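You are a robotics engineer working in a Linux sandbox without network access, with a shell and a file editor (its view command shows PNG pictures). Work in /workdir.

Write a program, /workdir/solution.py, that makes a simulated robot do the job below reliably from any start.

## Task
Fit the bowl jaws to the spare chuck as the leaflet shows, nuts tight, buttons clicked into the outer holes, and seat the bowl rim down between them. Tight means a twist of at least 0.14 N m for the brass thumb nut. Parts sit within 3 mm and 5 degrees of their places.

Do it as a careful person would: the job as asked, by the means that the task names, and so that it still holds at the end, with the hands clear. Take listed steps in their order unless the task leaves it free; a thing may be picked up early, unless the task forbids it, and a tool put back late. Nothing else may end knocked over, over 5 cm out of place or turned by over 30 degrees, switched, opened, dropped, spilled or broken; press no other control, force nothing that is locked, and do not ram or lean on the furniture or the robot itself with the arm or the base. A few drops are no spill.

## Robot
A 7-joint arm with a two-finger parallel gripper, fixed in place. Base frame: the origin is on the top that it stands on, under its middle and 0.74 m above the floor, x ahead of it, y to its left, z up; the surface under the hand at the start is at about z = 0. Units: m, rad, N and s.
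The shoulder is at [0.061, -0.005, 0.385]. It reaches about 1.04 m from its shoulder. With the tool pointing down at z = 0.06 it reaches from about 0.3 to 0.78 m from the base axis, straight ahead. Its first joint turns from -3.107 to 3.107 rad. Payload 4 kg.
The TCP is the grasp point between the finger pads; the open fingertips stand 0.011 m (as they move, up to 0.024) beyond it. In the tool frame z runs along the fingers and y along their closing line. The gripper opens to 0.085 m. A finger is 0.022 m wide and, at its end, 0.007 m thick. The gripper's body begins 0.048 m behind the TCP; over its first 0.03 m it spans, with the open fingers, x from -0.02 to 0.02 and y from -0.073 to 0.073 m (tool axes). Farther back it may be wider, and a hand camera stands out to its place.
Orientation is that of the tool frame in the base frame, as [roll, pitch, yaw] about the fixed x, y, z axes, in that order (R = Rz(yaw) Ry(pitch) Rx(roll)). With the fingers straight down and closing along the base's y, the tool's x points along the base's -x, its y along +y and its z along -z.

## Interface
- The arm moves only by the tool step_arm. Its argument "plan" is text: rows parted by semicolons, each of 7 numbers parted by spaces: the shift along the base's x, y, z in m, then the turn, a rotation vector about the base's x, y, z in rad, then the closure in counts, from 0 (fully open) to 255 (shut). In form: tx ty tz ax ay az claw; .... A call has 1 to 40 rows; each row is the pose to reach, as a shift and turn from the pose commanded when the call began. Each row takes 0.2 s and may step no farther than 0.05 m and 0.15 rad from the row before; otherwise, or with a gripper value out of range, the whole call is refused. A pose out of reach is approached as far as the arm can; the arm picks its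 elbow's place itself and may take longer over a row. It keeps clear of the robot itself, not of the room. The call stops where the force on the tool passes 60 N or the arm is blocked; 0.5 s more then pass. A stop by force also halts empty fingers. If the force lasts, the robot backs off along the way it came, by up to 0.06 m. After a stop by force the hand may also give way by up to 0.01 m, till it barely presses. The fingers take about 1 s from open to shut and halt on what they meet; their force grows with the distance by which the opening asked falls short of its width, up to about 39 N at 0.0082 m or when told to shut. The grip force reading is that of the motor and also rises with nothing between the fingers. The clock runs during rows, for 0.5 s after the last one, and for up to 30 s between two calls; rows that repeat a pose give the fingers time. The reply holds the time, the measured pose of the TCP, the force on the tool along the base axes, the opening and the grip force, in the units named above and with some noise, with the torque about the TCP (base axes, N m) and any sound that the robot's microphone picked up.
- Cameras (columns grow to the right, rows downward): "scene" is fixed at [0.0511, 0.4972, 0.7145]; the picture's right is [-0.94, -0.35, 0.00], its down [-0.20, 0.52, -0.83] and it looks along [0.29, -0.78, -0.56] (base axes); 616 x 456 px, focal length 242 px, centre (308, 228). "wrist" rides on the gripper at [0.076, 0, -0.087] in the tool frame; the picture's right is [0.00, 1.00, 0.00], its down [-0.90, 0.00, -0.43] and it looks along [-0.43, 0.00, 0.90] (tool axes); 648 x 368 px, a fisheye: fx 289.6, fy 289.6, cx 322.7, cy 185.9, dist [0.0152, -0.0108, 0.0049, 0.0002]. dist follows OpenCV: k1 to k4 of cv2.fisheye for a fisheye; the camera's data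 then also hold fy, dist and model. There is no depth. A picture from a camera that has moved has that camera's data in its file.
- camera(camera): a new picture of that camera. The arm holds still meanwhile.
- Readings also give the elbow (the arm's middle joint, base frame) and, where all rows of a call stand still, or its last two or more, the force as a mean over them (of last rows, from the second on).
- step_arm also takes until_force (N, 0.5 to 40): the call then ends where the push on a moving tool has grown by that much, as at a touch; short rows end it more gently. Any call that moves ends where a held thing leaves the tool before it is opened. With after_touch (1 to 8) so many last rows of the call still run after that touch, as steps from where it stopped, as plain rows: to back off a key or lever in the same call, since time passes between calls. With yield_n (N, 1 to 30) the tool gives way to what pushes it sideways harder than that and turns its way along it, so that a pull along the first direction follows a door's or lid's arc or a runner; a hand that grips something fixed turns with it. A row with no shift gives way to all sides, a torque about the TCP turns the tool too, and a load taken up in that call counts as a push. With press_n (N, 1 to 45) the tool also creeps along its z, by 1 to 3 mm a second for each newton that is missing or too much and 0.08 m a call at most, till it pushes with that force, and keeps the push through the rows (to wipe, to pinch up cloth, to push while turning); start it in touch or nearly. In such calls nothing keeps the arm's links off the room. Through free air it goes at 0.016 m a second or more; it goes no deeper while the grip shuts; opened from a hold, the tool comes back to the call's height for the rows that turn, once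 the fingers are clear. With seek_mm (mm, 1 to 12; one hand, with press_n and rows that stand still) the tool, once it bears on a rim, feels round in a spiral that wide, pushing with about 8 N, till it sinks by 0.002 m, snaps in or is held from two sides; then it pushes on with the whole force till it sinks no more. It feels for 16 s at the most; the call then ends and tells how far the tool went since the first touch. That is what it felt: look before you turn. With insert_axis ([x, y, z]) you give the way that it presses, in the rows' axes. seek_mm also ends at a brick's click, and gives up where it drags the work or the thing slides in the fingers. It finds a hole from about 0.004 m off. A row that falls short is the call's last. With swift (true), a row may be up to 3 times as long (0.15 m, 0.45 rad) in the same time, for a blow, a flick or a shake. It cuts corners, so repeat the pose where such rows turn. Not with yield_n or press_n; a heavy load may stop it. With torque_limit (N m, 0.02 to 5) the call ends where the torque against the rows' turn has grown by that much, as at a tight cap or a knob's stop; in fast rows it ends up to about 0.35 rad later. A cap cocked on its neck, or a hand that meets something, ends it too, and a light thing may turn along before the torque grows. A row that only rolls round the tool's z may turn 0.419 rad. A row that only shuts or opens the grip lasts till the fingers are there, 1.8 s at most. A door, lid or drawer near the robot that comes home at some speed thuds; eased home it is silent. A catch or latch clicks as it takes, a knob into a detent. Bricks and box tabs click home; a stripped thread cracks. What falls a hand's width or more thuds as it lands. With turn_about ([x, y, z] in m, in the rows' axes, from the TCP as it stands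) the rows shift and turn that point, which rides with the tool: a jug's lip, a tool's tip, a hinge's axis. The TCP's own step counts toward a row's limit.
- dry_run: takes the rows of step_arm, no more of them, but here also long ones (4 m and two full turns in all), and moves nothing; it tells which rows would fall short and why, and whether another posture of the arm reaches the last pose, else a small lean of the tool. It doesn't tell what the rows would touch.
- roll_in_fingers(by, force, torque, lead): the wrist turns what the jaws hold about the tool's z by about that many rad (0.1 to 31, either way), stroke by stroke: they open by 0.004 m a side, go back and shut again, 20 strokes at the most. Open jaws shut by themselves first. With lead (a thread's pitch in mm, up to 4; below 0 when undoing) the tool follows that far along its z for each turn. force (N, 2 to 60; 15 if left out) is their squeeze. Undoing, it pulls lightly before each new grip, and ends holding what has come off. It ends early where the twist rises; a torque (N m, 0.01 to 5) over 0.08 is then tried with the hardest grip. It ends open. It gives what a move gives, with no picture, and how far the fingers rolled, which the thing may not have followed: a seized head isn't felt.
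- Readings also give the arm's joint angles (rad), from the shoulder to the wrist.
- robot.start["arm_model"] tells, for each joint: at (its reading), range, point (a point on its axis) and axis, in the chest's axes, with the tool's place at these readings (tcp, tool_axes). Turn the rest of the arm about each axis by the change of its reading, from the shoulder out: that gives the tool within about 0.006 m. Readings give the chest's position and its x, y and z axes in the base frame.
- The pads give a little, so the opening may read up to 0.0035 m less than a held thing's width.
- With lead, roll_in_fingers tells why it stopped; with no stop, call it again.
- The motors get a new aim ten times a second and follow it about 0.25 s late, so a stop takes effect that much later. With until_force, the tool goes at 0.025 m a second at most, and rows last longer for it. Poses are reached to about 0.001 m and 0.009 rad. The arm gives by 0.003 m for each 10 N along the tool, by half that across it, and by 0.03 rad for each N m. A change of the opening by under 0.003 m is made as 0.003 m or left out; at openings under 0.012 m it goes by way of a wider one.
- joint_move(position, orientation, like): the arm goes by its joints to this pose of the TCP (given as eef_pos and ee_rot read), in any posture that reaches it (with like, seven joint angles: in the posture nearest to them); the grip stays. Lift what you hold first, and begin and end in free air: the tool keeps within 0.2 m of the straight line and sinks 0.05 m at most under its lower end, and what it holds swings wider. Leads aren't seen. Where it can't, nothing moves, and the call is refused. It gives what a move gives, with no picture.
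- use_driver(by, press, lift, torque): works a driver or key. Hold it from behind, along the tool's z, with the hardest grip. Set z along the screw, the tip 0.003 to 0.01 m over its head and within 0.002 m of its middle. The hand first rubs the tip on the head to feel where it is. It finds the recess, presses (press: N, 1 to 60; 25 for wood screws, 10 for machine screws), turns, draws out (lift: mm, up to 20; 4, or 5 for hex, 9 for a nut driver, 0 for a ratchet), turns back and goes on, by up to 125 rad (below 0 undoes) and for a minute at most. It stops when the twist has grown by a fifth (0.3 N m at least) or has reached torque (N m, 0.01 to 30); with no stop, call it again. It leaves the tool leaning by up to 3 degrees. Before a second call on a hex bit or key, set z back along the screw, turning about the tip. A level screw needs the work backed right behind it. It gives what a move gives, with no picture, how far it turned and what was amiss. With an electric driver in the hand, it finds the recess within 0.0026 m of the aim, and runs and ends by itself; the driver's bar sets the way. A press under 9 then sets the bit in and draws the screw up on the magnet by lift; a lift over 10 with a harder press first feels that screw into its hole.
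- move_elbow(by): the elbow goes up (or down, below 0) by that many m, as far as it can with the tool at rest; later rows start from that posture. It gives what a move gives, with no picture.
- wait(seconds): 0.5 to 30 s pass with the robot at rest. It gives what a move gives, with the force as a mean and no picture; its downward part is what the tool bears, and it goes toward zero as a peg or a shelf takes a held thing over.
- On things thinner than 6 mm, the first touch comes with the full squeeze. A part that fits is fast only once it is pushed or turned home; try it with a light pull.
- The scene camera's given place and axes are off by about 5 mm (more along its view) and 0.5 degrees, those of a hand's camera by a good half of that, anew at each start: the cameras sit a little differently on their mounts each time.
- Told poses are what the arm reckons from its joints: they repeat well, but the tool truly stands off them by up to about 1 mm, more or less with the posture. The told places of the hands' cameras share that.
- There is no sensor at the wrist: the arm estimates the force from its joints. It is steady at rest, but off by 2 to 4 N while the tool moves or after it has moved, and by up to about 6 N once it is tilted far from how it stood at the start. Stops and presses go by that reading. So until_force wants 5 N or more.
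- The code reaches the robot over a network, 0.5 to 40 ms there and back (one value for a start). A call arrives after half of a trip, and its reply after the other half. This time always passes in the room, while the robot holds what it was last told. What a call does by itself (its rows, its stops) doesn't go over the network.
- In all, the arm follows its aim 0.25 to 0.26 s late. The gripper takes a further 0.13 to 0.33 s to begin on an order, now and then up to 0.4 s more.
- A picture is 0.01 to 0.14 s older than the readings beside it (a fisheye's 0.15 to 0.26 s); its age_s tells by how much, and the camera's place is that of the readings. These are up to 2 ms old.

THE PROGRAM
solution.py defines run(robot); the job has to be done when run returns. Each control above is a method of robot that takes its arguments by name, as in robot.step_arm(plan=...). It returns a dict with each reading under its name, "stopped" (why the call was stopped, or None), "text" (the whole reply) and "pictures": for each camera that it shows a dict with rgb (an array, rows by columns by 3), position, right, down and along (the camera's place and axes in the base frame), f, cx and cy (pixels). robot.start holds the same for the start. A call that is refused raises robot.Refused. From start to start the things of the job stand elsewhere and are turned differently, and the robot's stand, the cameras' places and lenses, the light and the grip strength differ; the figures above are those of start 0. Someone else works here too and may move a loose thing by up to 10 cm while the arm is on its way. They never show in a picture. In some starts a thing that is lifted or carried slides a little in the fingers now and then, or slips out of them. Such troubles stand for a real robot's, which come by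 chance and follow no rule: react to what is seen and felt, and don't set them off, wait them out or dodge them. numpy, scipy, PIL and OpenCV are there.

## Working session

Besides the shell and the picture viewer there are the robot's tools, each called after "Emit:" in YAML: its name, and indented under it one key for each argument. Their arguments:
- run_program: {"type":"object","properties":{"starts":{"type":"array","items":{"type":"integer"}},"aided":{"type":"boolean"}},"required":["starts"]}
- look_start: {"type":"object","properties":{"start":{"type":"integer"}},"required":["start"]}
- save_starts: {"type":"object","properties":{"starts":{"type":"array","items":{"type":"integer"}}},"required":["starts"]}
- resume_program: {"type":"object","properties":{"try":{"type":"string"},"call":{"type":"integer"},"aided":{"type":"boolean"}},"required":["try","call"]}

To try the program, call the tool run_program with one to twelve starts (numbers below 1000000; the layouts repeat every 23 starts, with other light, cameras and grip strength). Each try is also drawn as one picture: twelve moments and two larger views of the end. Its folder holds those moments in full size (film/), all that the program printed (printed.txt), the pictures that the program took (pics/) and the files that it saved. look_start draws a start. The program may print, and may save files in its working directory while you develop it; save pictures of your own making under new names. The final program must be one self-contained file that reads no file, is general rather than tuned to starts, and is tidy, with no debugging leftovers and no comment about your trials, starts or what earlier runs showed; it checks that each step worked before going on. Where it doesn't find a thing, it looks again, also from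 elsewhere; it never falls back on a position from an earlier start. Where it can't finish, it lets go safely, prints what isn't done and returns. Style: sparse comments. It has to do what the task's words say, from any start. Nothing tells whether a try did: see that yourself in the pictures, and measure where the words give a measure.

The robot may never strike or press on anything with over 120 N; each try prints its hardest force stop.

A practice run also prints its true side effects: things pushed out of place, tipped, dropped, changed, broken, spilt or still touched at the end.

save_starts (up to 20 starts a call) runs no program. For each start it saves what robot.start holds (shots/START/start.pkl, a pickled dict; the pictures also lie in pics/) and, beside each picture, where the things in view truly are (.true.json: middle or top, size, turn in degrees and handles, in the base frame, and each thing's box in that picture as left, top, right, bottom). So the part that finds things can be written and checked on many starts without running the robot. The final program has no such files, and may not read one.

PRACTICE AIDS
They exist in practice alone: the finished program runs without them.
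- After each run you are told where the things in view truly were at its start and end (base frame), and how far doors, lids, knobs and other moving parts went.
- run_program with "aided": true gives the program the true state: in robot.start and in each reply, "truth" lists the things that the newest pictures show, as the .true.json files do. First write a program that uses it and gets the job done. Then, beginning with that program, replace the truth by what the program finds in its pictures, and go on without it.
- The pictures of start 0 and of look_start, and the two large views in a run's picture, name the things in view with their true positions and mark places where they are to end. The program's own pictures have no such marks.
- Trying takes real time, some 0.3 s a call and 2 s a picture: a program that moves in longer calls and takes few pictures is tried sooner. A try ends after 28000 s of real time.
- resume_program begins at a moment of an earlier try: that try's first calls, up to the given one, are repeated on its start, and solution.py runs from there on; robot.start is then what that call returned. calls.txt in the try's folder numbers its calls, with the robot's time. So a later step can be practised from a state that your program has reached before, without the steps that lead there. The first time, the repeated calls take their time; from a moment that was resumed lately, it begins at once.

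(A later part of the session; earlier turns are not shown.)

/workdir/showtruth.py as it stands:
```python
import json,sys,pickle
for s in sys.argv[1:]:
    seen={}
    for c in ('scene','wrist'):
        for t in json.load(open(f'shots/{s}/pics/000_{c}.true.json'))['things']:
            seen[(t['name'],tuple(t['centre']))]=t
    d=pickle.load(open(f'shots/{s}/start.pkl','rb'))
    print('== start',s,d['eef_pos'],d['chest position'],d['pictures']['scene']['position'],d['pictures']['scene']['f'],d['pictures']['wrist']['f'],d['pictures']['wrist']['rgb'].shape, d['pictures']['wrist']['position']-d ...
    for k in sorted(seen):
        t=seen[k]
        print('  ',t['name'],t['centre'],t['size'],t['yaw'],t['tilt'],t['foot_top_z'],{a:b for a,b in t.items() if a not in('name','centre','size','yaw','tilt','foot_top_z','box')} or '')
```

```bash
cd /workdir; python3 showtruth.py 12 13 14 15 16 17 18 19 20 21 22 | grep -v button | sed 's/\[0.021, 0.021, 0.014\]//; s/\[0.107, 0.059, 0.01\]//'; python3 - <<'E'
from PIL import Image
import glob
for name,rng in (('a',range(0,12)),('b',range(12,23))):
    W=Image.new('RGB',(616*3,456*4))
    for i,s in enumerate(rng):
        W.paste(Image.open(f'shots/{s}/pics/000_scene.png'),((i%3)*616,(i//3)*456))
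    W.save(f'/tmp/scene_{name}.png')
E
```

```text
== start 12 [0.3654, -0.2533, 0.3523] [-0.0, 0.0001, 0.385] [0.0523 0.6483 0.7143] 292.3 289.6 (368, 648, 3) [-7.64e-02 -1.00e-04  8.68e-02]
   brass thumb nut [0.696, -0.117, 0.025]  135.0 0 [0.018, 0.032] 
   brass thumb nut [0.739, -0.159, 0.025]  135.0 0 [0.018, 0.032] 
   brass thumb nut [0.781, -0.202, 0.025]  135.0 0 [0.018, 0.032] 
   brass thumb nut [0.824, -0.244, 0.025]  135.0 0 [0.018, 0.032] 
   jaw plate [0.584, -0.26, 0.023]  135.0 0 [0.018, 0.028] 
   jaw plate [0.655, -0.189, 0.023]  135.0 0 [0.018, 0.028] 
   jaw plate [0.683, -0.315, 0.023]  -145.0 0 [0.018, 0.028] 
   jaw plate [0.807, -0.347, 0.019]  147.0 15 [-0.001, 0.039] 
   spare chuck [0.545, -0.068, 0.051] [0.14, 0.14, 0.102] 130.0 0 [0.0, 0.102] 
   turned bowl [0.285, 0.068, 0.046] [0.112, 0.112, 0.056] 125.0 0 [0.018, 0.074] 
== start 13 [0.284, -0.3627, 0.3546] [0.0002, 0.0001, 0.3847] [0.4012 0.4979 0.7138] 240.2 289.6 (368, 648, 3) [-0.076   0.0001  0.0873]
   brass thumb nut [0.721, -0.192, 0.025]  -3.0 0 [0.018, 0.032] 
   brass thumb nut [0.739, -0.23, 0.025]  135.0 0 [0.018, 0.032] 
   brass thumb nut [0.781, -0.272, 0.025]  135.0 0 [0.018, 0.032] 
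   brass thumb nut [0.824, -0.315, 0.025]  135.0 0 [0.018, 0.032] 
   jaw plate [0.584, -0.331, 0.023]  135.0 0 [0.018, 0.028] 
   jaw plate [0.655, -0.26, 0.023]  135.0 0 [0.018, 0.028] 
   jaw plate [0.702, -0.477, 0.023]  -160.0 0 [0.018, 0.028] 
   jaw plate [0.751, -0.356, 0.023]  135.0 0 [0.018, 0.028] 
   spare chuck [0.531, -0.125, 0.051] [0.14, 0.14, 0.102] -117.0 0 [0.0, 0.102] 
   turned bowl [0.302, -0.033, 0.046] [0.112, 0.112, 0.056] 141.0 0 [0.018, 0.074] 
== start 14 [0.5004, -0.219, 0.3639] [0.0, 0.0002, 0.3847] [0.0506 0.4974 0.7147] 282.2 289.6 (368, 648, 3) [-0.0764 -0.0005  0.0869]
   brass thumb nut [0.696, -0.117, 0.025]  135.0 0 [0.018, 0.032] 
   brass thumb nut [0.716, -0.156, 0.025]  177.0 0 [0.018, 0.032] 
   brass thumb nut [0.781, -0.202, 0.025]  135.0 0 [0.018, 0.032] 
   brass thumb nut [0.824, -0.244, 0.025]  135.0 0 [0.018, 0.032] 
   jaw plate [0.58, -0.243, 0.023]  -56.0 0 [0.018, 0.028] 
   jaw plate [0.655, -0.189, 0.023]  135.0 0 [0.018, 0.028] 
   jaw plate [0.666, -0.396, 0.023]  81.0 0 [0.018, 0.028] 
   jaw plate [0.776, -0.312, 0.023]  115.0 0 [0.018, 0.028] 
   spare chuck [0.526, -0.068, 0.051] [0.14, 0.14, 0.102] 119.0 0 [0.0, 0.102] 
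   turned bowl [0.301, 0.053, 0.046] [0.112, 0.112, 0.056] 135.0 0 [0.018, 0.074] 
== start 15 [0.4289, 0.2658, 0.3785] [0.0, 0.0, 0.3846] [ 0.4001 -0.4978  0.7142] 225.4 289.6 (368, 648, 3) [-0.077   0.0003  0.0864]
   brass thumb nut [0.696, -0.117, 0.025]  135.0 0 [0.018, 0.032] 
   brass thumb nut [0.759, -0.163, 0.025]  76.0 0 [0.018, 0.032] 
   brass thumb nut [0.781, -0.202, 0.025]  135.0 0 [0.018, 0.032] 
   brass thumb nut [0.81, -0.234, 0.025]  -2.0 0 [0.018, 0.032] 
   jaw plate [0.584, -0.26, 0.023]  135.0 0 [0.018, 0.028] 
   jaw plate [0.655, -0.189, 0.023]  135.0 0 [0.018, 0.028] 
   jaw plate [0.699, -0.445, 0.02]  -177.0 30 [-0.004, 0.044] 
   jaw plate [0.751, -0.285, 0.023]  135.0 0 [0.018, 0.028] 
   spare chuck [0.515, -0.098, 0.051] [0.14, 0.14, 0.102] 132.0 0 [0.0, 0.102] 
   turned bowl [0.283, 0.049, 0.046] [0.112, 0.112, 0.056] 131.0 0 [0.018, 0.074] 
== start 16 [0.4667, 0.1353, 0.2688] [-0.0, -0.0, 0.3847] [ 0.4008 -0.4982  0.7139] 243.8 289.6 (368, 648, 3) [-0.0759  0.0002  0.0872]
   brass thumb nut [0.661, -0.082, 0.025]  136.0 0 [0.018, 0.032] 
   brass thumb nut [0.685, -0.131, 0.025]  79.0 0 [0.018, 0.032] 
   brass thumb nut [0.747, -0.166, 0.025]  136.0 0 [0.018, 0.032] 
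   brass thumb nut [0.801, -0.219, 0.025]  135.0 0 [0.018, 0.032] 
   jaw plate [0.55, -0.226, 0.023]  136.0 0 [0.018, 0.028] 
   jaw plate [0.62, -0.155, 0.023]  136.0 0 [0.018, 0.028] 
   jaw plate [0.63, -0.383, 0.021]  85.0 20 [-0.005, 0.046] 
   jaw plate [0.717, -0.25, 0.023]  136.0 0 [0.018, 0.028] 
   spare chuck [0.473, -0.048, 0.051] [0.14, 0.14, 0.102] 155.0 0 [0.0, 0.102] 
   turned bowl [0.262, 0.094, 0.046] [0.112, 0.112, 0.056] 132.0 0 [0.018, 0.074] 
== start 17 [0.4846, -0.325, 0.3356] [0.0, 0.0001, 0.3848] [0.2206 0.4972 0.7142] 292.0 289.6 (368, 648, 3) [-0.0762  0.      0.0873]
   brass thumb nut [0.703, -0.106, 0.025]  134.0 0 [0.018, 0.032] 
   brass thumb nut [0.745, -0.149, 0.025]  134.0 0 [0.018, 0.032] 
   brass thumb nut [0.786, -0.193, 0.025]  134.0 0 [0.018, 0.032] 
   brass thumb nut [0.805, -0.232, 0.025]  -101.0 0 [0.018, 0.032] 
   jaw plate [0.588, -0.248, 0.023]  134.0 0 [0.018, 0.028] 
   jaw plate [0.637, -0.385, 0.018]  -7.0 24 [-0.01, 0.047] 
   jaw plate [0.66, -0.178, 0.023]  134.0 0 [0.018, 0.028] 
   jaw plate [0.781, -0.348, 0.022]  -138.0 37 [-0.002, 0.045] 
   spare chuck [0.544, -0.037, 0.051] [0.14, 0.14, 0.102] 138.0 0 [0.0, 0.102] 
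   turned bowl [0.29, 0.058, 0.046] [0.112, 0.112, 0.056] 132.0 0 [0.018, 0.074] 
== start 18 [0.4751, -0.0308, 0.3262] [0.0001, -0.0, 0.3849] [0.0518 0.648  0.7141] 292.7 289.6 (368, 648, 3) [-0.076  -0.0004  0.087 ]
   brass thumb nut [0.696, -0.117, 0.025]  135.0 0 [0.018, 0.032] 
   brass thumb nut [0.739, -0.159, 0.025]  135.0 0 [0.018, 0.032] 
   brass thumb nut [0.793, -0.196, 0.025]  159.0 0 [0.018, 0.032] 
   brass thumb nut [0.825, -0.226, 0.025]  -26.0 0 [0.018, 0.032] 
   jaw plate [0.584, -0.26, 0.023]  135.0 0 [0.018, 0.028] 
   jaw plate [0.655, -0.189, 0.023]  135.0 0 [0.018, 0.028] 
   jaw plate [0.711, -0.401, 0.023]  -66.0 0 [0.018, 0.028] 
   jaw plate [0.751, -0.285, 0.023]  135.0 0 [0.018, 0.028] 
   spare chuck [0.539, -0.046, 0.051] [0.14, 0.14, 0.102] 125.0 0 [0.0, 0.102] 
   turned bowl [0.295, 0.04, 0.046] [0.112, 0.112, 0.056] 137.0 0 [0.018, 0.074] 
== start 19 [0.4685, 0.2696, 0.3628] [-0.0, 0.0001, 0.385] [ 0.401  -0.4976  0.554 ] 230.1 289.6 (368, 648, 3) [-7.68e-02  1.00e-04  8.70e-02]
   brass thumb nut [0.65, -0.077, 0.025]  133.0 0 [0.018, 0.032] 
   brass thumb nut [0.69, -0.121, 0.025]  133.0 0 [0.018, 0.032] 
   brass thumb nut [0.731, -0.165, 0.025]  133.0 0 [0.018, 0.032] 
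   brass thumb nut [0.772, -0.209, 0.025]  133.0 0 [0.018, 0.032] 
   jaw plate [0.532, -0.216, 0.023]  133.0 0 [0.018, 0.028] 
   jaw plate [0.606, -0.148, 0.023]  133.0 0 [0.018, 0.028] 
   jaw plate [0.646, -0.396, 0.021]  111.0 20 [-0.005, 0.047] 
   jaw plate [0.698, -0.248, 0.023]  133.0 0 [0.018, 0.028] 
   spare chuck [0.48, 0.002, 0.051] [0.14, 0.14, 0.102] 138.0 0 [0.0, 0.102] 
   turned bowl [0.254, 0.084, 0.046] [0.112, 0.112, 0.056] 132.0 0 [0.018, 0.074] 
== start 20 [0.4775, 0.3099, 0.2883] [0.0001, 0.0003, 0.3848] [ 0.401  -0.6479  0.7137] 255.2 289.6 (368, 648, 3) [-0.0767 -0.0004  0.0872]
   brass thumb nut [0.701, -0.139, 0.025]  -22.0 0 [0.018, 0.032] 
   brass thumb nut [0.734, -0.172, 0.025]  131.0 0 [0.018, 0.032] 
   brass thumb nut [0.774, -0.217, 0.025]  131.0 0 [0.018, 0.032] 
   brass thumb nut [0.813, -0.262, 0.025]  131.0 0 [0.018, 0.032] 
   jaw plate [0.573, -0.262, 0.023]  131.0 0 [0.018, 0.028] 
   jaw plate [0.633, -0.459, 0.016]  -144.0 12 [0.0, 0.032] 
   jaw plate [0.643, -0.172, 0.023]  -58.0 0 [0.018, 0.028] 
   jaw plate [0.797, -0.364, 0.016]  44.0 21 [-0.001, 0.032] 
   spare chuck [0.507, -0.071, 0.051] [0.14, 0.14, 0.102] 154.0 0 [0.0, 0.102] 
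   turned bowl [0.265, 0.018, 0.046] [0.112, 0.112, 0.056] 135.0 0 [0.018, 0.074] 
== start 21 [0.3853, -0.3175, 0.2938] [-0.0, -0.0002, 0.3848] [0.4013 0.4976 0.7143] 252.7 289.6 (368, 648, 3) [-7.62e-02 -1.00e-04  8.70e-02]
   brass thumb nut [0.646, -0.219, 0.025]  138.0 0 [0.018, 0.032] 
   brass thumb nut [0.691, -0.259, 0.025]  138.0 0 [0.018, 0.032] 
   brass thumb nut [0.736, -0.299, 0.025]  138.0 0 [0.018, 0.032] 
   brass thumb nut [0.781, -0.338, 0.025]  138.0 0 [0.018, 0.032] 
   jaw plate [0.543, -0.368, 0.023]  138.0 0 [0.018, 0.028] 
   jaw plate [0.609, -0.294, 0.023]  138.0 0 [0.018, 0.028] 
   jaw plate [0.613, -0.475, 0.023]  -92.0 0 [0.018, 0.028] 
   jaw plate [0.711, -0.384, 0.023]  138.0 0 [0.018, 0.028] 
   spare chuck [0.476, -0.167, 0.051] [0.14, 0.14, 0.102] -142.0 0 [0.0, 0.102] 
   turned bowl [0.26, -0.06, 0.046] [0.112, 0.112, 0.056] 134.0 0 [0.018, 0.074] 
== start 22 [0.5388, 0.0356, 0.3138] [0.0001, 0.0001, 0.3849] [ 0.4013 -0.4987  0.7134] 268.2 289.6 (368, 648, 3) [-0.076  -0.0004  0.0869]
   brass thumb nut [0.699, -0.104, 0.025]  136.0 0 [0.018, 0.032] 
   brass thumb nut [0.742, -0.146, 0.025]  136.0 0 [0.018, 0.032] 
   brass thumb nut [0.76, -0.188, 0.025]  27.0 0 [0.018, 0.032] 
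   brass thumb nut [0.828, -0.23, 0.025]  136.0 0 [0.018, 0.032] 
   jaw plate [0.588, -0.248, 0.023]  136.0 0 [0.018, 0.028] 
   jaw plate [0.659, -0.177, 0.023]  136.0 0 [0.018, 0.028] 
   jaw plate [0.701, -0.429, 0.021]  167.0 34 [-0.005, 0.048] 
   jaw plate [0.764, -0.332, 0.023]  126.0 0 [0.018, 0.028] 
   spare chuck [0.518, -0.06, 0.051] [0.14, 0.14, 0.102] 144.0 0 [0.0, 0.102] 
   turned bowl [0.301, 0.053, 0.046] [0.112, 0.112, 0.056] 135.0 0 [0.018, 0.074] 
```

View /tmp/scene_a.png

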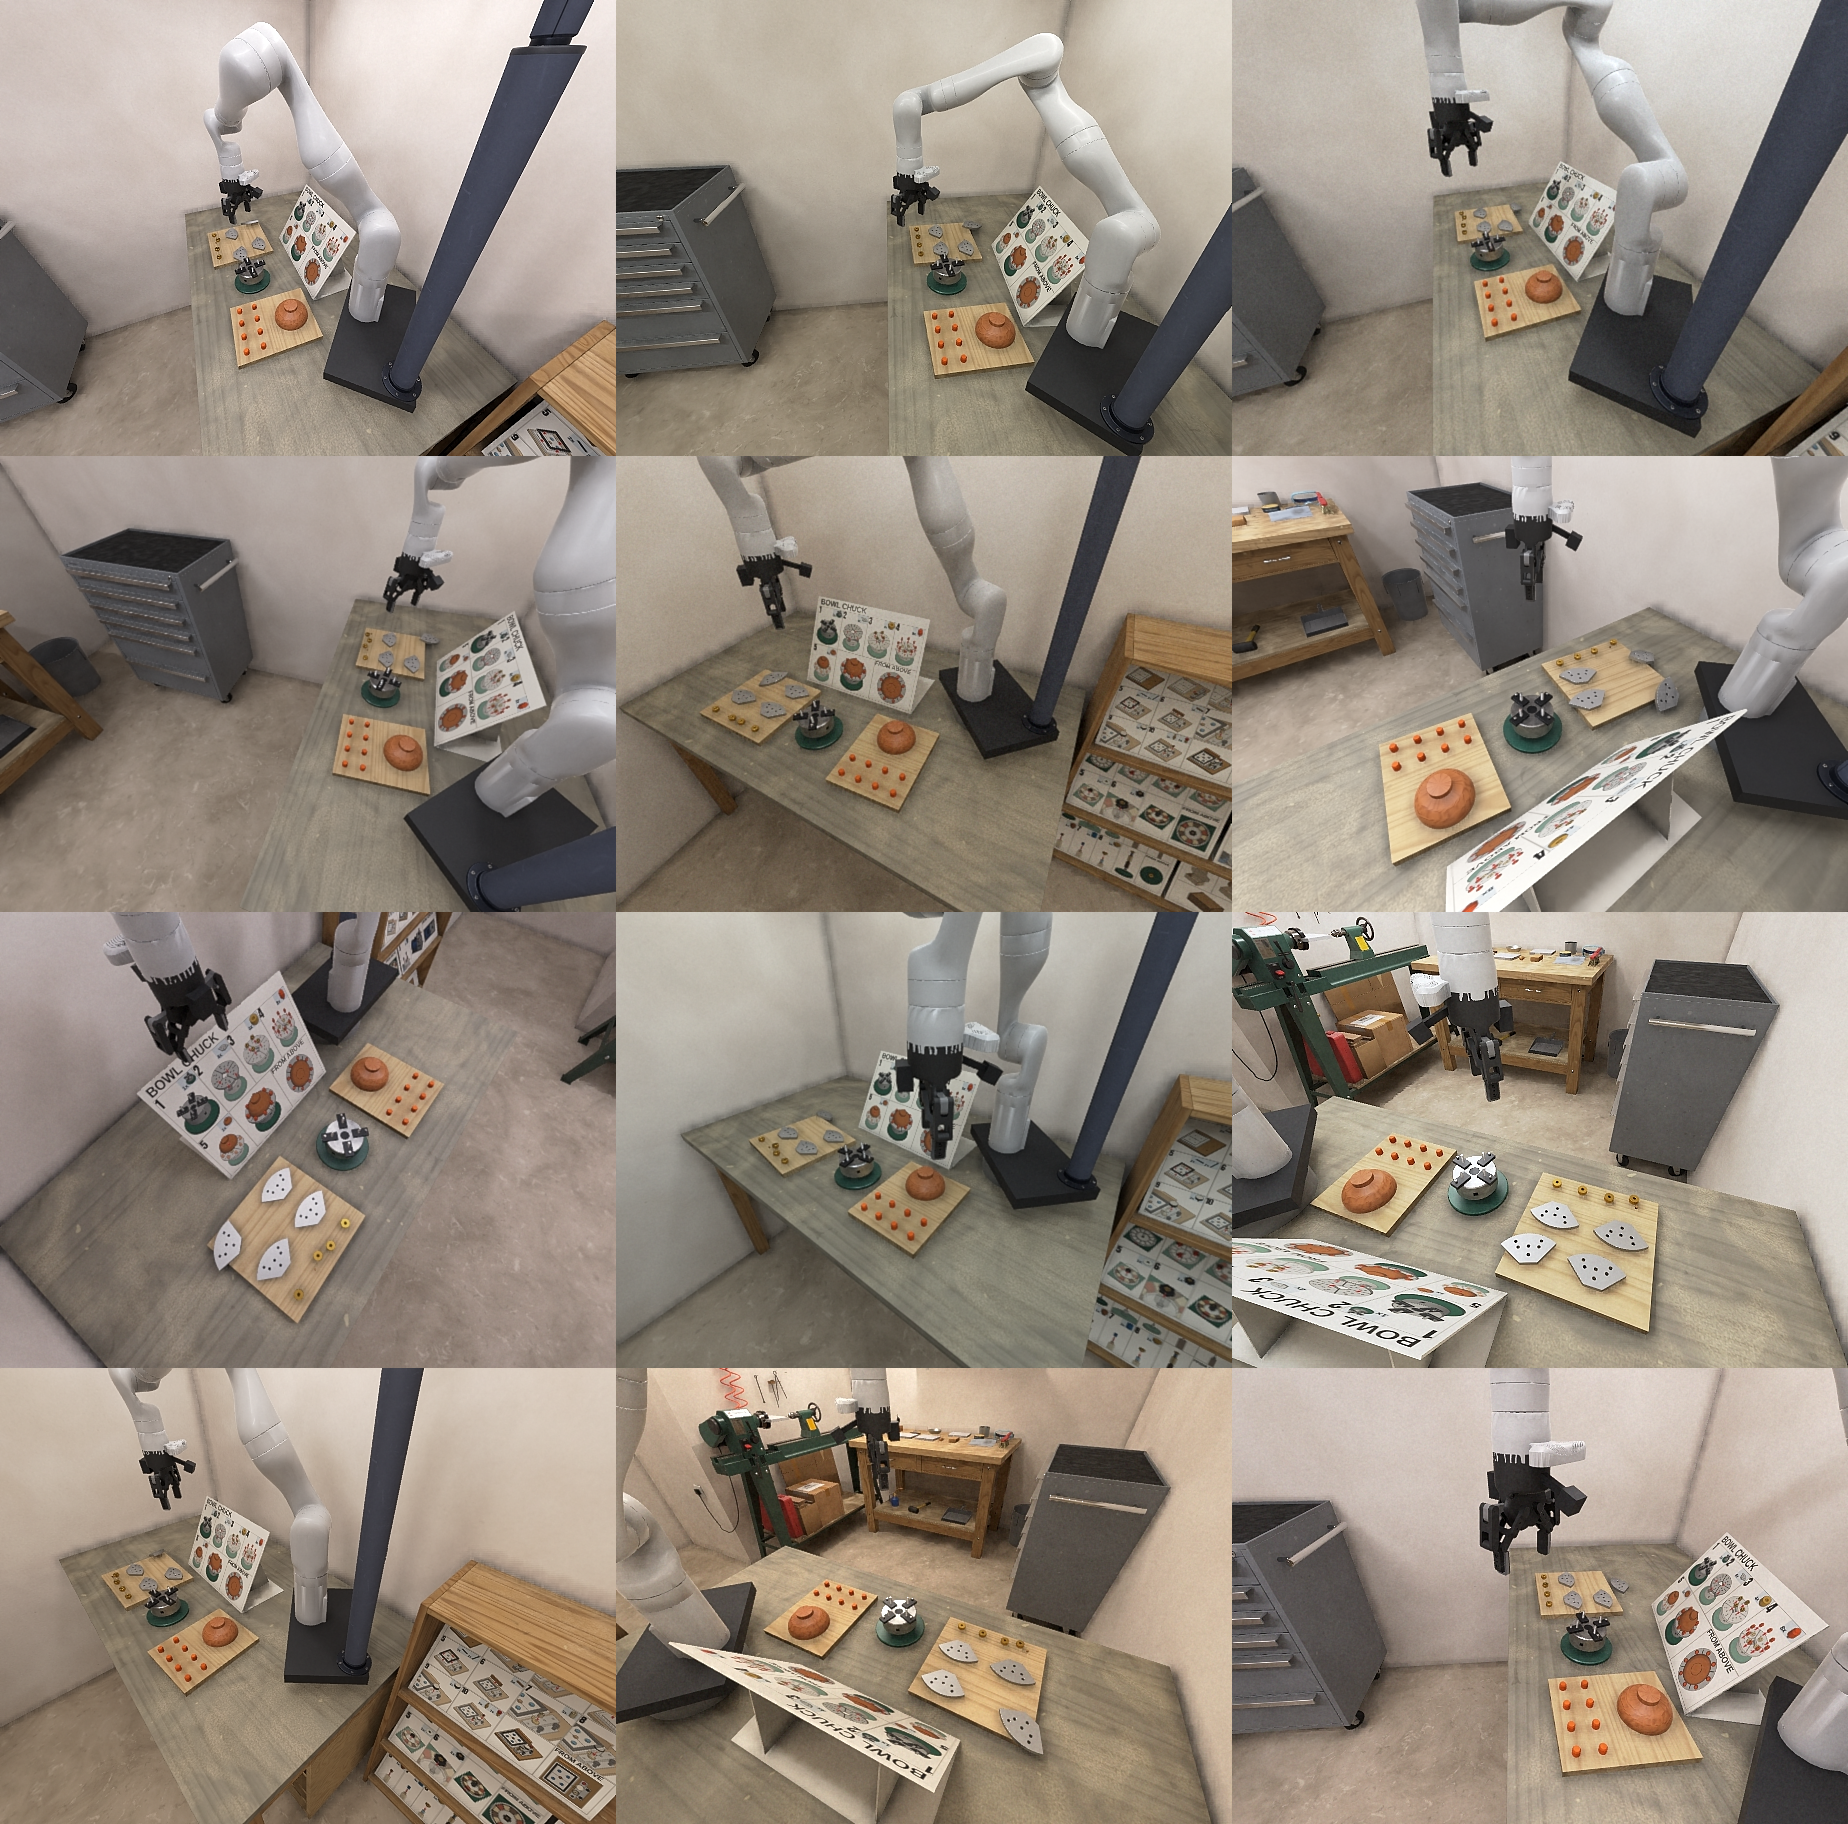

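View /tmp/scene_b.png

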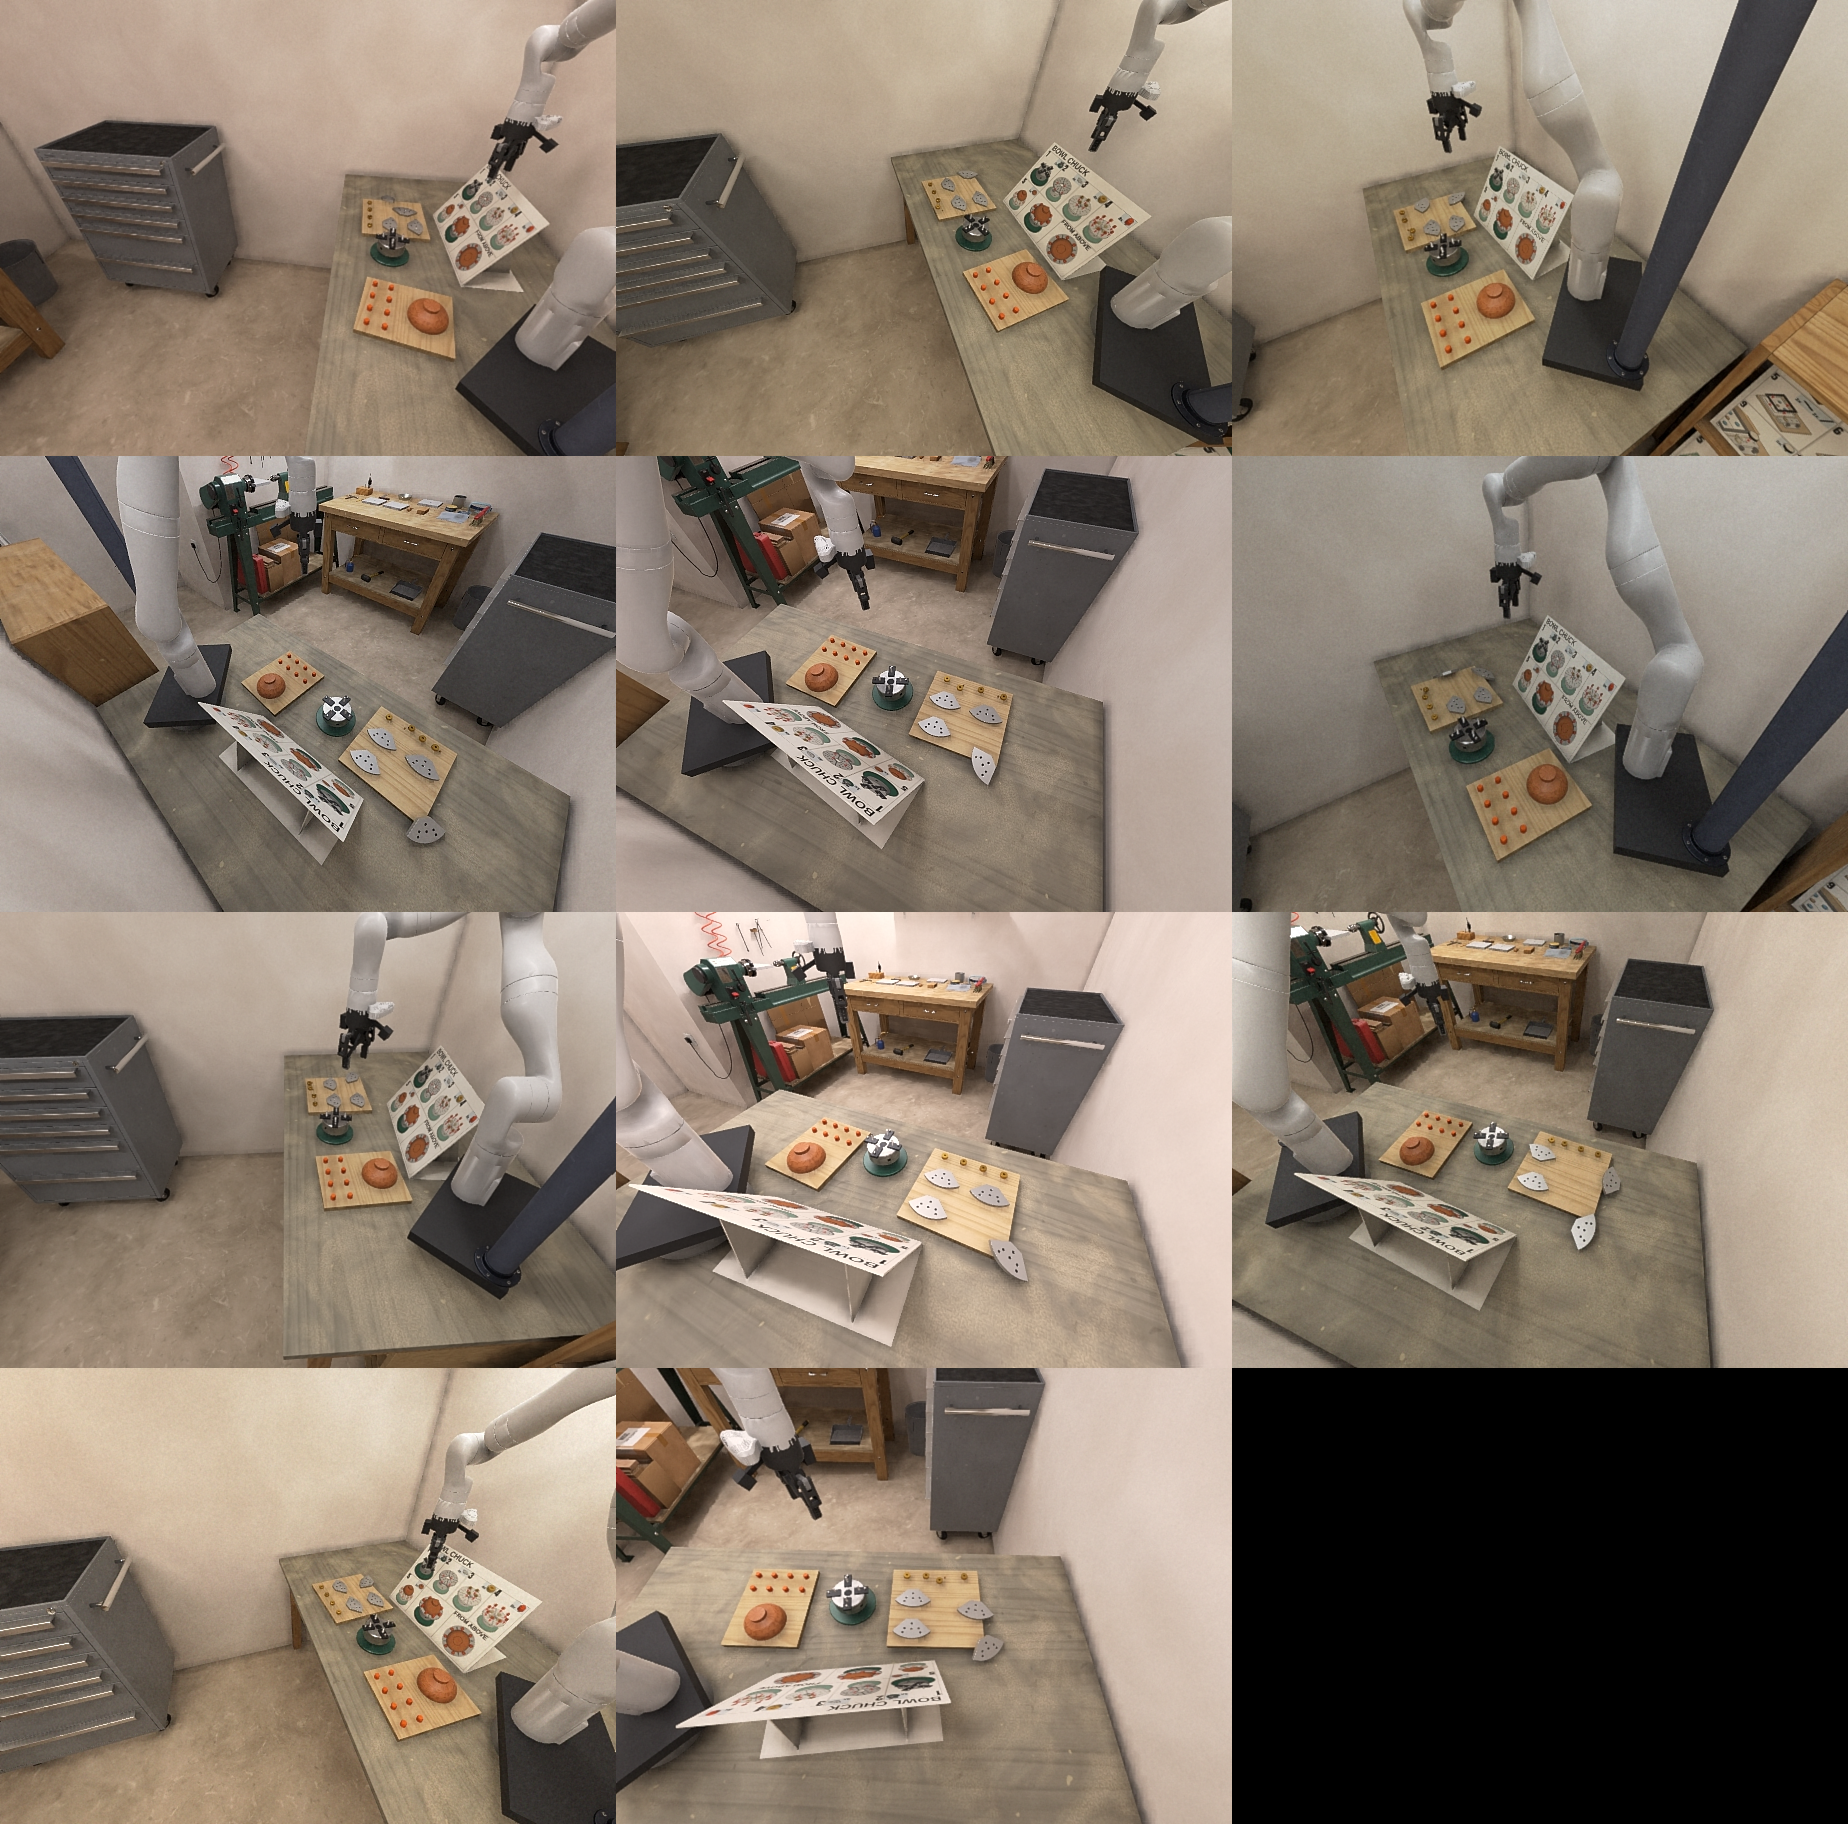

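```bash
cd /workdir; python3 - <<'E'
from PIL import Image
W=Image.new('RGB',(648*3,368*4))
for i,s in enumerate([2,5,6,8,9,12,13,14,17,18,21,22]):
    W.paste(Image.open(f'shots/{s}/pics/000_wrist.png'),((i%3)*648,(i//3)*368))
W.save(f'/tmp/w.png')
E
```

```text
(no output)
```

View /tmp/w.png

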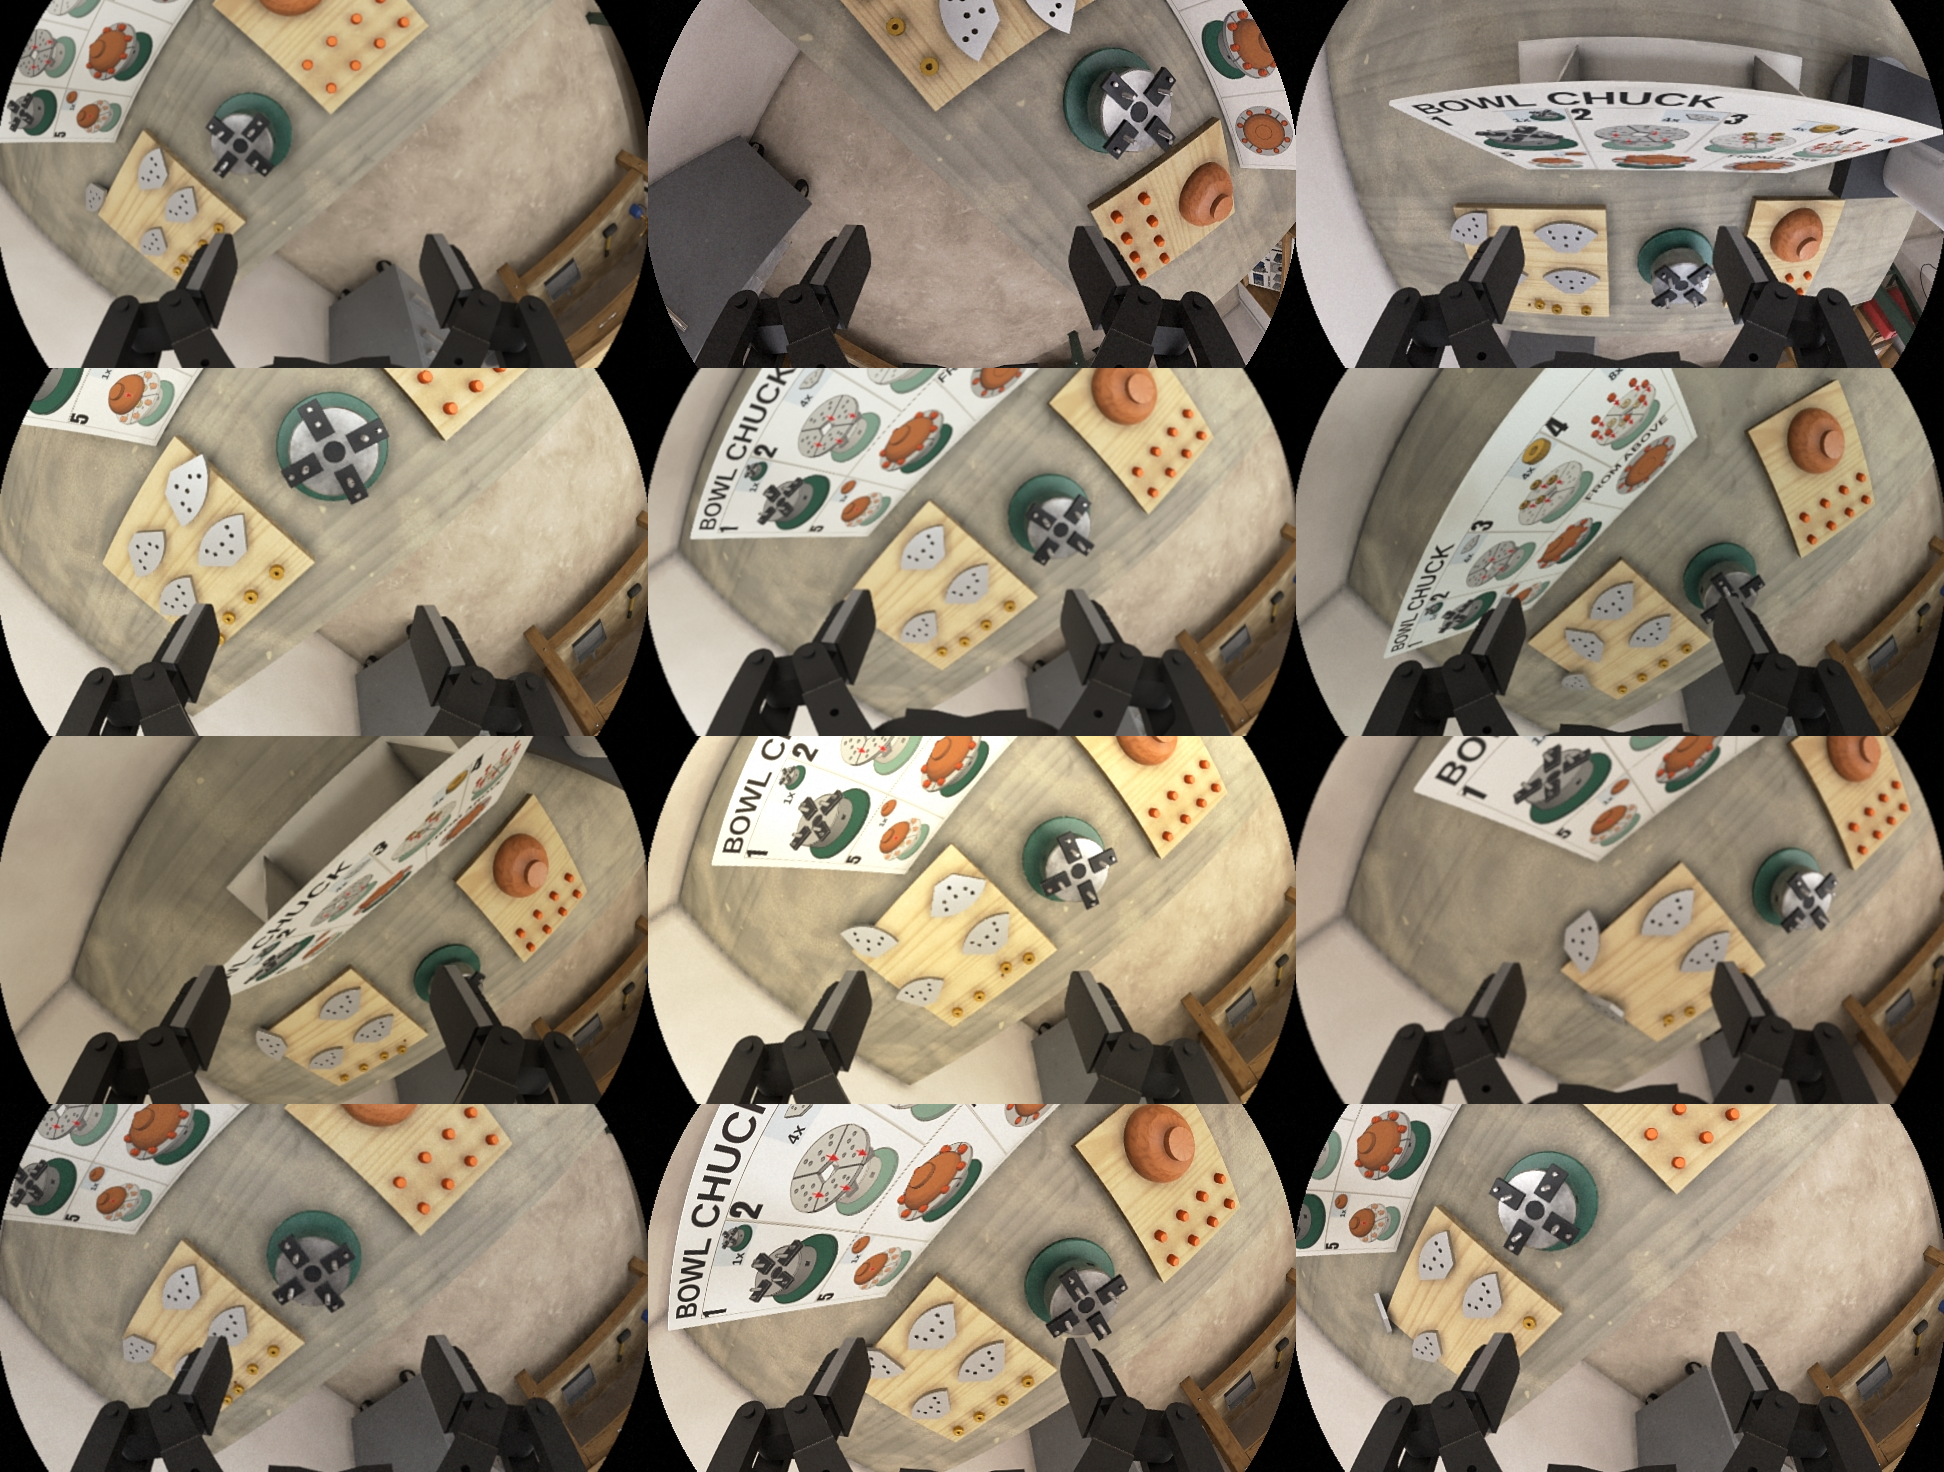

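```bash
mkdir -p /workdir/dev; cd /workdir/dev; cat > base.py <<'E'
import math
import numpy as np
import cv2
from scipy.spatial.transform import Rotation as Rot

def unit(v):
    v = np.asarray(v, float)
    return v / np.linalg.norm(v)

def rotv(v):
    return Rot.from_rotvec(np.asarray(v, float)).as_matrix()

def logr(R):
    return Rot.from_matrix(R).as_rotvec()

def rz(a):
    return rotv([0, 0, a])

def down(yaw):
    return rz(yaw) @ np.diag([-1.0, 1.0, -1.0])

class Cam:
    def __init__(self, p):
        self.rgb = p.get('rgb')
        self.pos = np.array(p['position'], float)
        A = np.array([p['right'], p['down'], p['along']], float).T
        u, _, vt = np.linalg.svd(A)
        self.R = u @ vt
        self.f, self.cx, self.cy = p['f'], p['cx'], p['cy']
        self.k = np.array(p['dist'], float) if p.get('model') == 'fisheye' else None

    def project(self, P):
        q = (np.asarray(P, float) - self.pos) @ self.R
        if self.k is None:
            s = self.f / np.maximum(q[..., 2], 1e-6)
        else:
            r = np.maximum(np.hypot(q[..., 0], q[..., 1]), 1e-12)
            t = np.arctan2(r, q[..., 2])
            t2 = t * t
            k = self.k
            s = self.f * t * (1 + t2 * (k[0] + t2 * (k[1] + t2 * (k[2] + t2 * k[3])))) / r
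        return np.stack([self.cx + s * q[..., 0], self.cy + s * q[..., 1]], -1)

    def ray(self, uv):
        uv = np.asarray(uv, float)
        x, y = (uv[..., 0] - self.cx) / self.f, (uv[..., 1] - self.cy) / self.f
        if self.k is None:
            d = np.stack([x, y, np.ones_like(x)], -1)
            d /= np.linalg.norm(d, axis=-1, keepdims=True)
        else:
            r = np.maximum(np.hypot(x, y), 1e-12)
            t, k = r.copy(), self.k
            for _ in range(6):
                t2 = t * t
                t = r / (1 + t2 * (k[0] + t2 * (k[1] + t2 * (k[2] + t2 * k[3]))))
            d = np.stack([np.sin(t) * x / r, np.sin(t) * y / r, np.cos(t)], -1)
        return d @ self.R.T

    def on_plane(self, uv, z):
        d = self.ray(uv)
        return self.pos + d * ((z - self.pos[2]) / d[..., 2])[..., None]
E
python3 - <<'E'
import pickle,sys
sys.path.insert(0,'/workdir/dev')
from base import *
d=pickle.load(open('/workdir/shots/0/start.pkl','rb'))
w=Cam(d['pictures']['wrist']); s=Cam(d['pictures']['scene'])
print(w.on_plane([160,118],0), s.on_plane([280,248],0), s.on_plane([314,300],0))
def tri(rays):
    A=np.zeros((3,3));b=np.zeros(3)
    for p,v in rays:
        M=np.eye(3)-np.outer(v,v);A+=M;b+=M@p
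    return np.linalg.solve(A,b)
print(tri([(w.pos,w.ray([8,101])),(s.pos,s.ray([307,184]))]))
d=pickle.load(open('/workdir/shots/21/start.pkl','rb'))
w=Cam(d['pictures']['wrist']); s=Cam(d['pictures']['scene'])
print(tri([(w.pos,w.ray([20,226])),(s.pos,s.ray([430,163]))]))
E
```

```text
[ 0.5281328  -0.33814513  0.        ] [ 4.88745667e-01 -2.89794593e-01  1.11022302e-16] [ 0.23764873 -0.05989337  0.        ]
[ 0.44158596 -0.47195637  0.20769377]
[ 0.41563333 -0.60096971  0.26024896]
```

```bash
cd /workdir/dev; cat > arm0.py <<'E'
import pickle
CAM_P = np.array([0.076, 0, -0.087])
CAM_R = np.array([[0, 1, 0], [-0.9026, 0, -0.4304], [-0.4304, 0, 0.9026]]).T

class Arm:
    def __init__(self, robot):
        self.r = robot
        self.claw = 0
        self.n = 0
        self.take(robot.start)
        self.cp, self.cR = self.p.copy(), self.R.copy()

    def take(self, o):
        self.o = o
        self.p = np.array(o['eef_pos'], float)
        self.R = Rot.from_euler('xyz', o['ee_rot']).as_matrix()
        self.q = np.array(o['joint angles'], float)
        return o

    def rows(self, poses, **kw):
        txt = []
        for p, R, c in poses:
            txt.append(' '.join('%.5f' % v for v in [*(p - self.cp), *logr(R @ self.cR.T)]) + ' %d' % c)
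        o = self.take(self.r.step_arm(plan='; '.join(txt), **kw))
        self.cp, self.cR, self.claw = poses[-1][0].copy(), poses[-1][1].copy(), poses[-1][2]
        if o['stopped']:
            print('STOP', o['stopped'])
            self.cp, self.cR = self.p.copy(), self.R.copy()
        return o

    def goto(self, p, R=None, claw=None, step=0.04, turn=0.14, **kw):
        p = np.array(p, float)
        R = self.cR if R is None else R
        claw = self.claw if claw is None else claw
        w = logr(R @ self.cR.T)
        n = max(1, math.ceil(np.linalg.norm(p - self.cp) / step), math.ceil(np.linalg.norm(w) / turn))
        poses = [(self.cp + (p - self.cp) * i / n, rotv(w * i / n) @ self.cR, claw) for i in range(1, n + 1)]
        for i in range(0, n, 40):
            o = self.rows(poses[i:i + 40], **kw)
            if o['stopped']:
                break
        print('goto', p.round(4), 'err mm', ((self.p - p) * 1000).round(1), 'rot', logr(self.R @ R.T).round(4), 'q', self.q.round(2), 'F', o['contact_force'], 'gap', o['finger_gap'], 't', o['time_s'])
        return o

    def look(self, name):
        o = self.take(self.r.camera(camera='wrist'))
        pickle.dump(o, open('%03d_%s.pkl' % (self.n, name), 'wb'))
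        self.n += 1
        return Cam(o['pictures']['wrist'])

def cam_pose(pos, along, downv):
    z = unit(along); y = unit(np.array(downv) - z * np.dot(z, downv)); x = np.cross(y, z)
    R = np.array([x, y, z]).T @ CAM_R.T
    return np.array(pos) - R @ CAM_P, R
E
cat > ex1.py <<'E'
def run(robot):
    a = Arm(robot)
    print(robot.start['text'])
    n = unit([0.58, 0.58, 0.57])
    along = unit([-1, 1, 0])
    c = np.array([0.335, -0.275, 0.11])
    a.goto([0.55, -0.1, 0.3], down(0.8))
    o = a.goto([0.55, -0.1, 0.3], down(math.radians(150)))
    print(o['text'], o.keys())
    for i, (s, d) in enumerate([(0, 0.24), (-0.1, 0.17), (0.0, 0.17), (0.1, 0.17)]):
        p, R = cam_pose(c + along * s + n * d + [0, 0, 0.02], -n, [0, 0, -1])
        p, R = cam_pose(c + along * s + n * d + [0, 0, 0.02], -n, [0, 0, 1]) if False else (p, R)
        print(p, R)
        print(robot.dry_run(plan=' '.join('%.4f' % v for v in [*(p - a.cp), *logr(R @ a.cR.T)]) + ' 0')['text'])
        a.goto(p, R)
        a.look('leaf')
E
cat base.py arm0.py ex1.py > ../solution.py; python3 -c "
exec(open('/workdir/solution.py').read())
n = unit([0.58, 0.58, 0.57]);c = np.array([0.335, -0.275, 0.11])
print(cam_pose(c+n*.17,-n,[0,0,-1]))
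print(cam_pose(c+n*.17,-n,[0,0,1]))
"
```

```text
(array([ 0.38169266, -0.22830734,  0.11795139]), array([[-0.11429322, -0.70710678, -0.69778401],
       [-0.11429322,  0.70710678, -0.69778401],
       [ 0.9868156 ,  0.        , -0.16163503]]))
(array([ 0.35655141, -0.25344859,  0.16911605]), array([[ 0.61413237,  0.70710678, -0.35043814],
       [ 0.61413237, -0.70710678, -0.35043814],
       [-0.49559438,  0.        , -0.86851433]]))
```

```bash
cd /workdir/dev; cat > ex1.py <<'E'
def run(robot):
    a = Arm(robot)
    n = unit([0.58, 0.58, 0.57])
    along = unit([-1, 1, 0])
    c = np.array([0.335, -0.275, 0.11])
    a.goto([0.52, -0.1, 0.3], down(1.5))
    o = a.goto([0.5, -0.1, 0.3], down(3.0))
    o = a.goto([0.48, -0.12, 0.3], down(3.9))
    print(o['text'], o.keys())
    for i, (s, d) in enumerate([(0, 0.26), (-0.1, 0.19), (0.0, 0.19), (0.1, 0.19)]):
        p, R = cam_pose(c + along * s + n * d + [0, 0, 0.02], -n, [0, 0, 1])
        print(robot.dry_run(plan=' '.join('%.4f' % v for v in [*(p - a.cp), *logr(R @ a.cR.T)]) + ' 0')['text'])
        a.goto(p, R)
        a.look('leaf')
    a.goto([0.48, -0.12, 0.3], down(3.9))
    ch = np.array([0.5, -0.064, 0.09])
    for yaw in (3.0, 1.5, 0.0):
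        R = down(yaw)
        a.goto(ch + [0, 0, 0.06] - R @ [0.03, 0, 0], R)
        a.look('chuck')
    p, R = cam_pose(ch + [0, 0, 0.16], [0, 0, -1], [1, 0, 0])
    a.goto(p, R); a.look('chucktop')
    a.goto([0.55, -0.12, 0.2], down(0))
    p, R = cam_pose([0.623, -0.167, 0.16], [0, 0, -1], [1, 0, 0])
    a.goto(p + [0, 0, 0.1], R); a.look('platetop')
    a.goto(p, R); a.look('platetop')
    a.goto([0.65, -0.167, 0.08], down(0)); a.look('plate')
    a.goto([0.70, -0.117, 0.06], down(0)); a.look('nut')
    a.goto([0.65, -0.117, 0.2], down(0))
    a.goto([0.455, 0.091, 0.2], down(0)); a.look('buttons')
    a.goto([0.455, 0.091, 0.06], down(0)); a.look('buttons')
    a.goto([0.455, 0.091, 0.15], down(0))
    a.goto([0.33, 0.042, 0.15], down(0)); a.look('bowl')
E
cat base.py arm0.py ex1.py > ../solution.py
```

```text
(no output)
```

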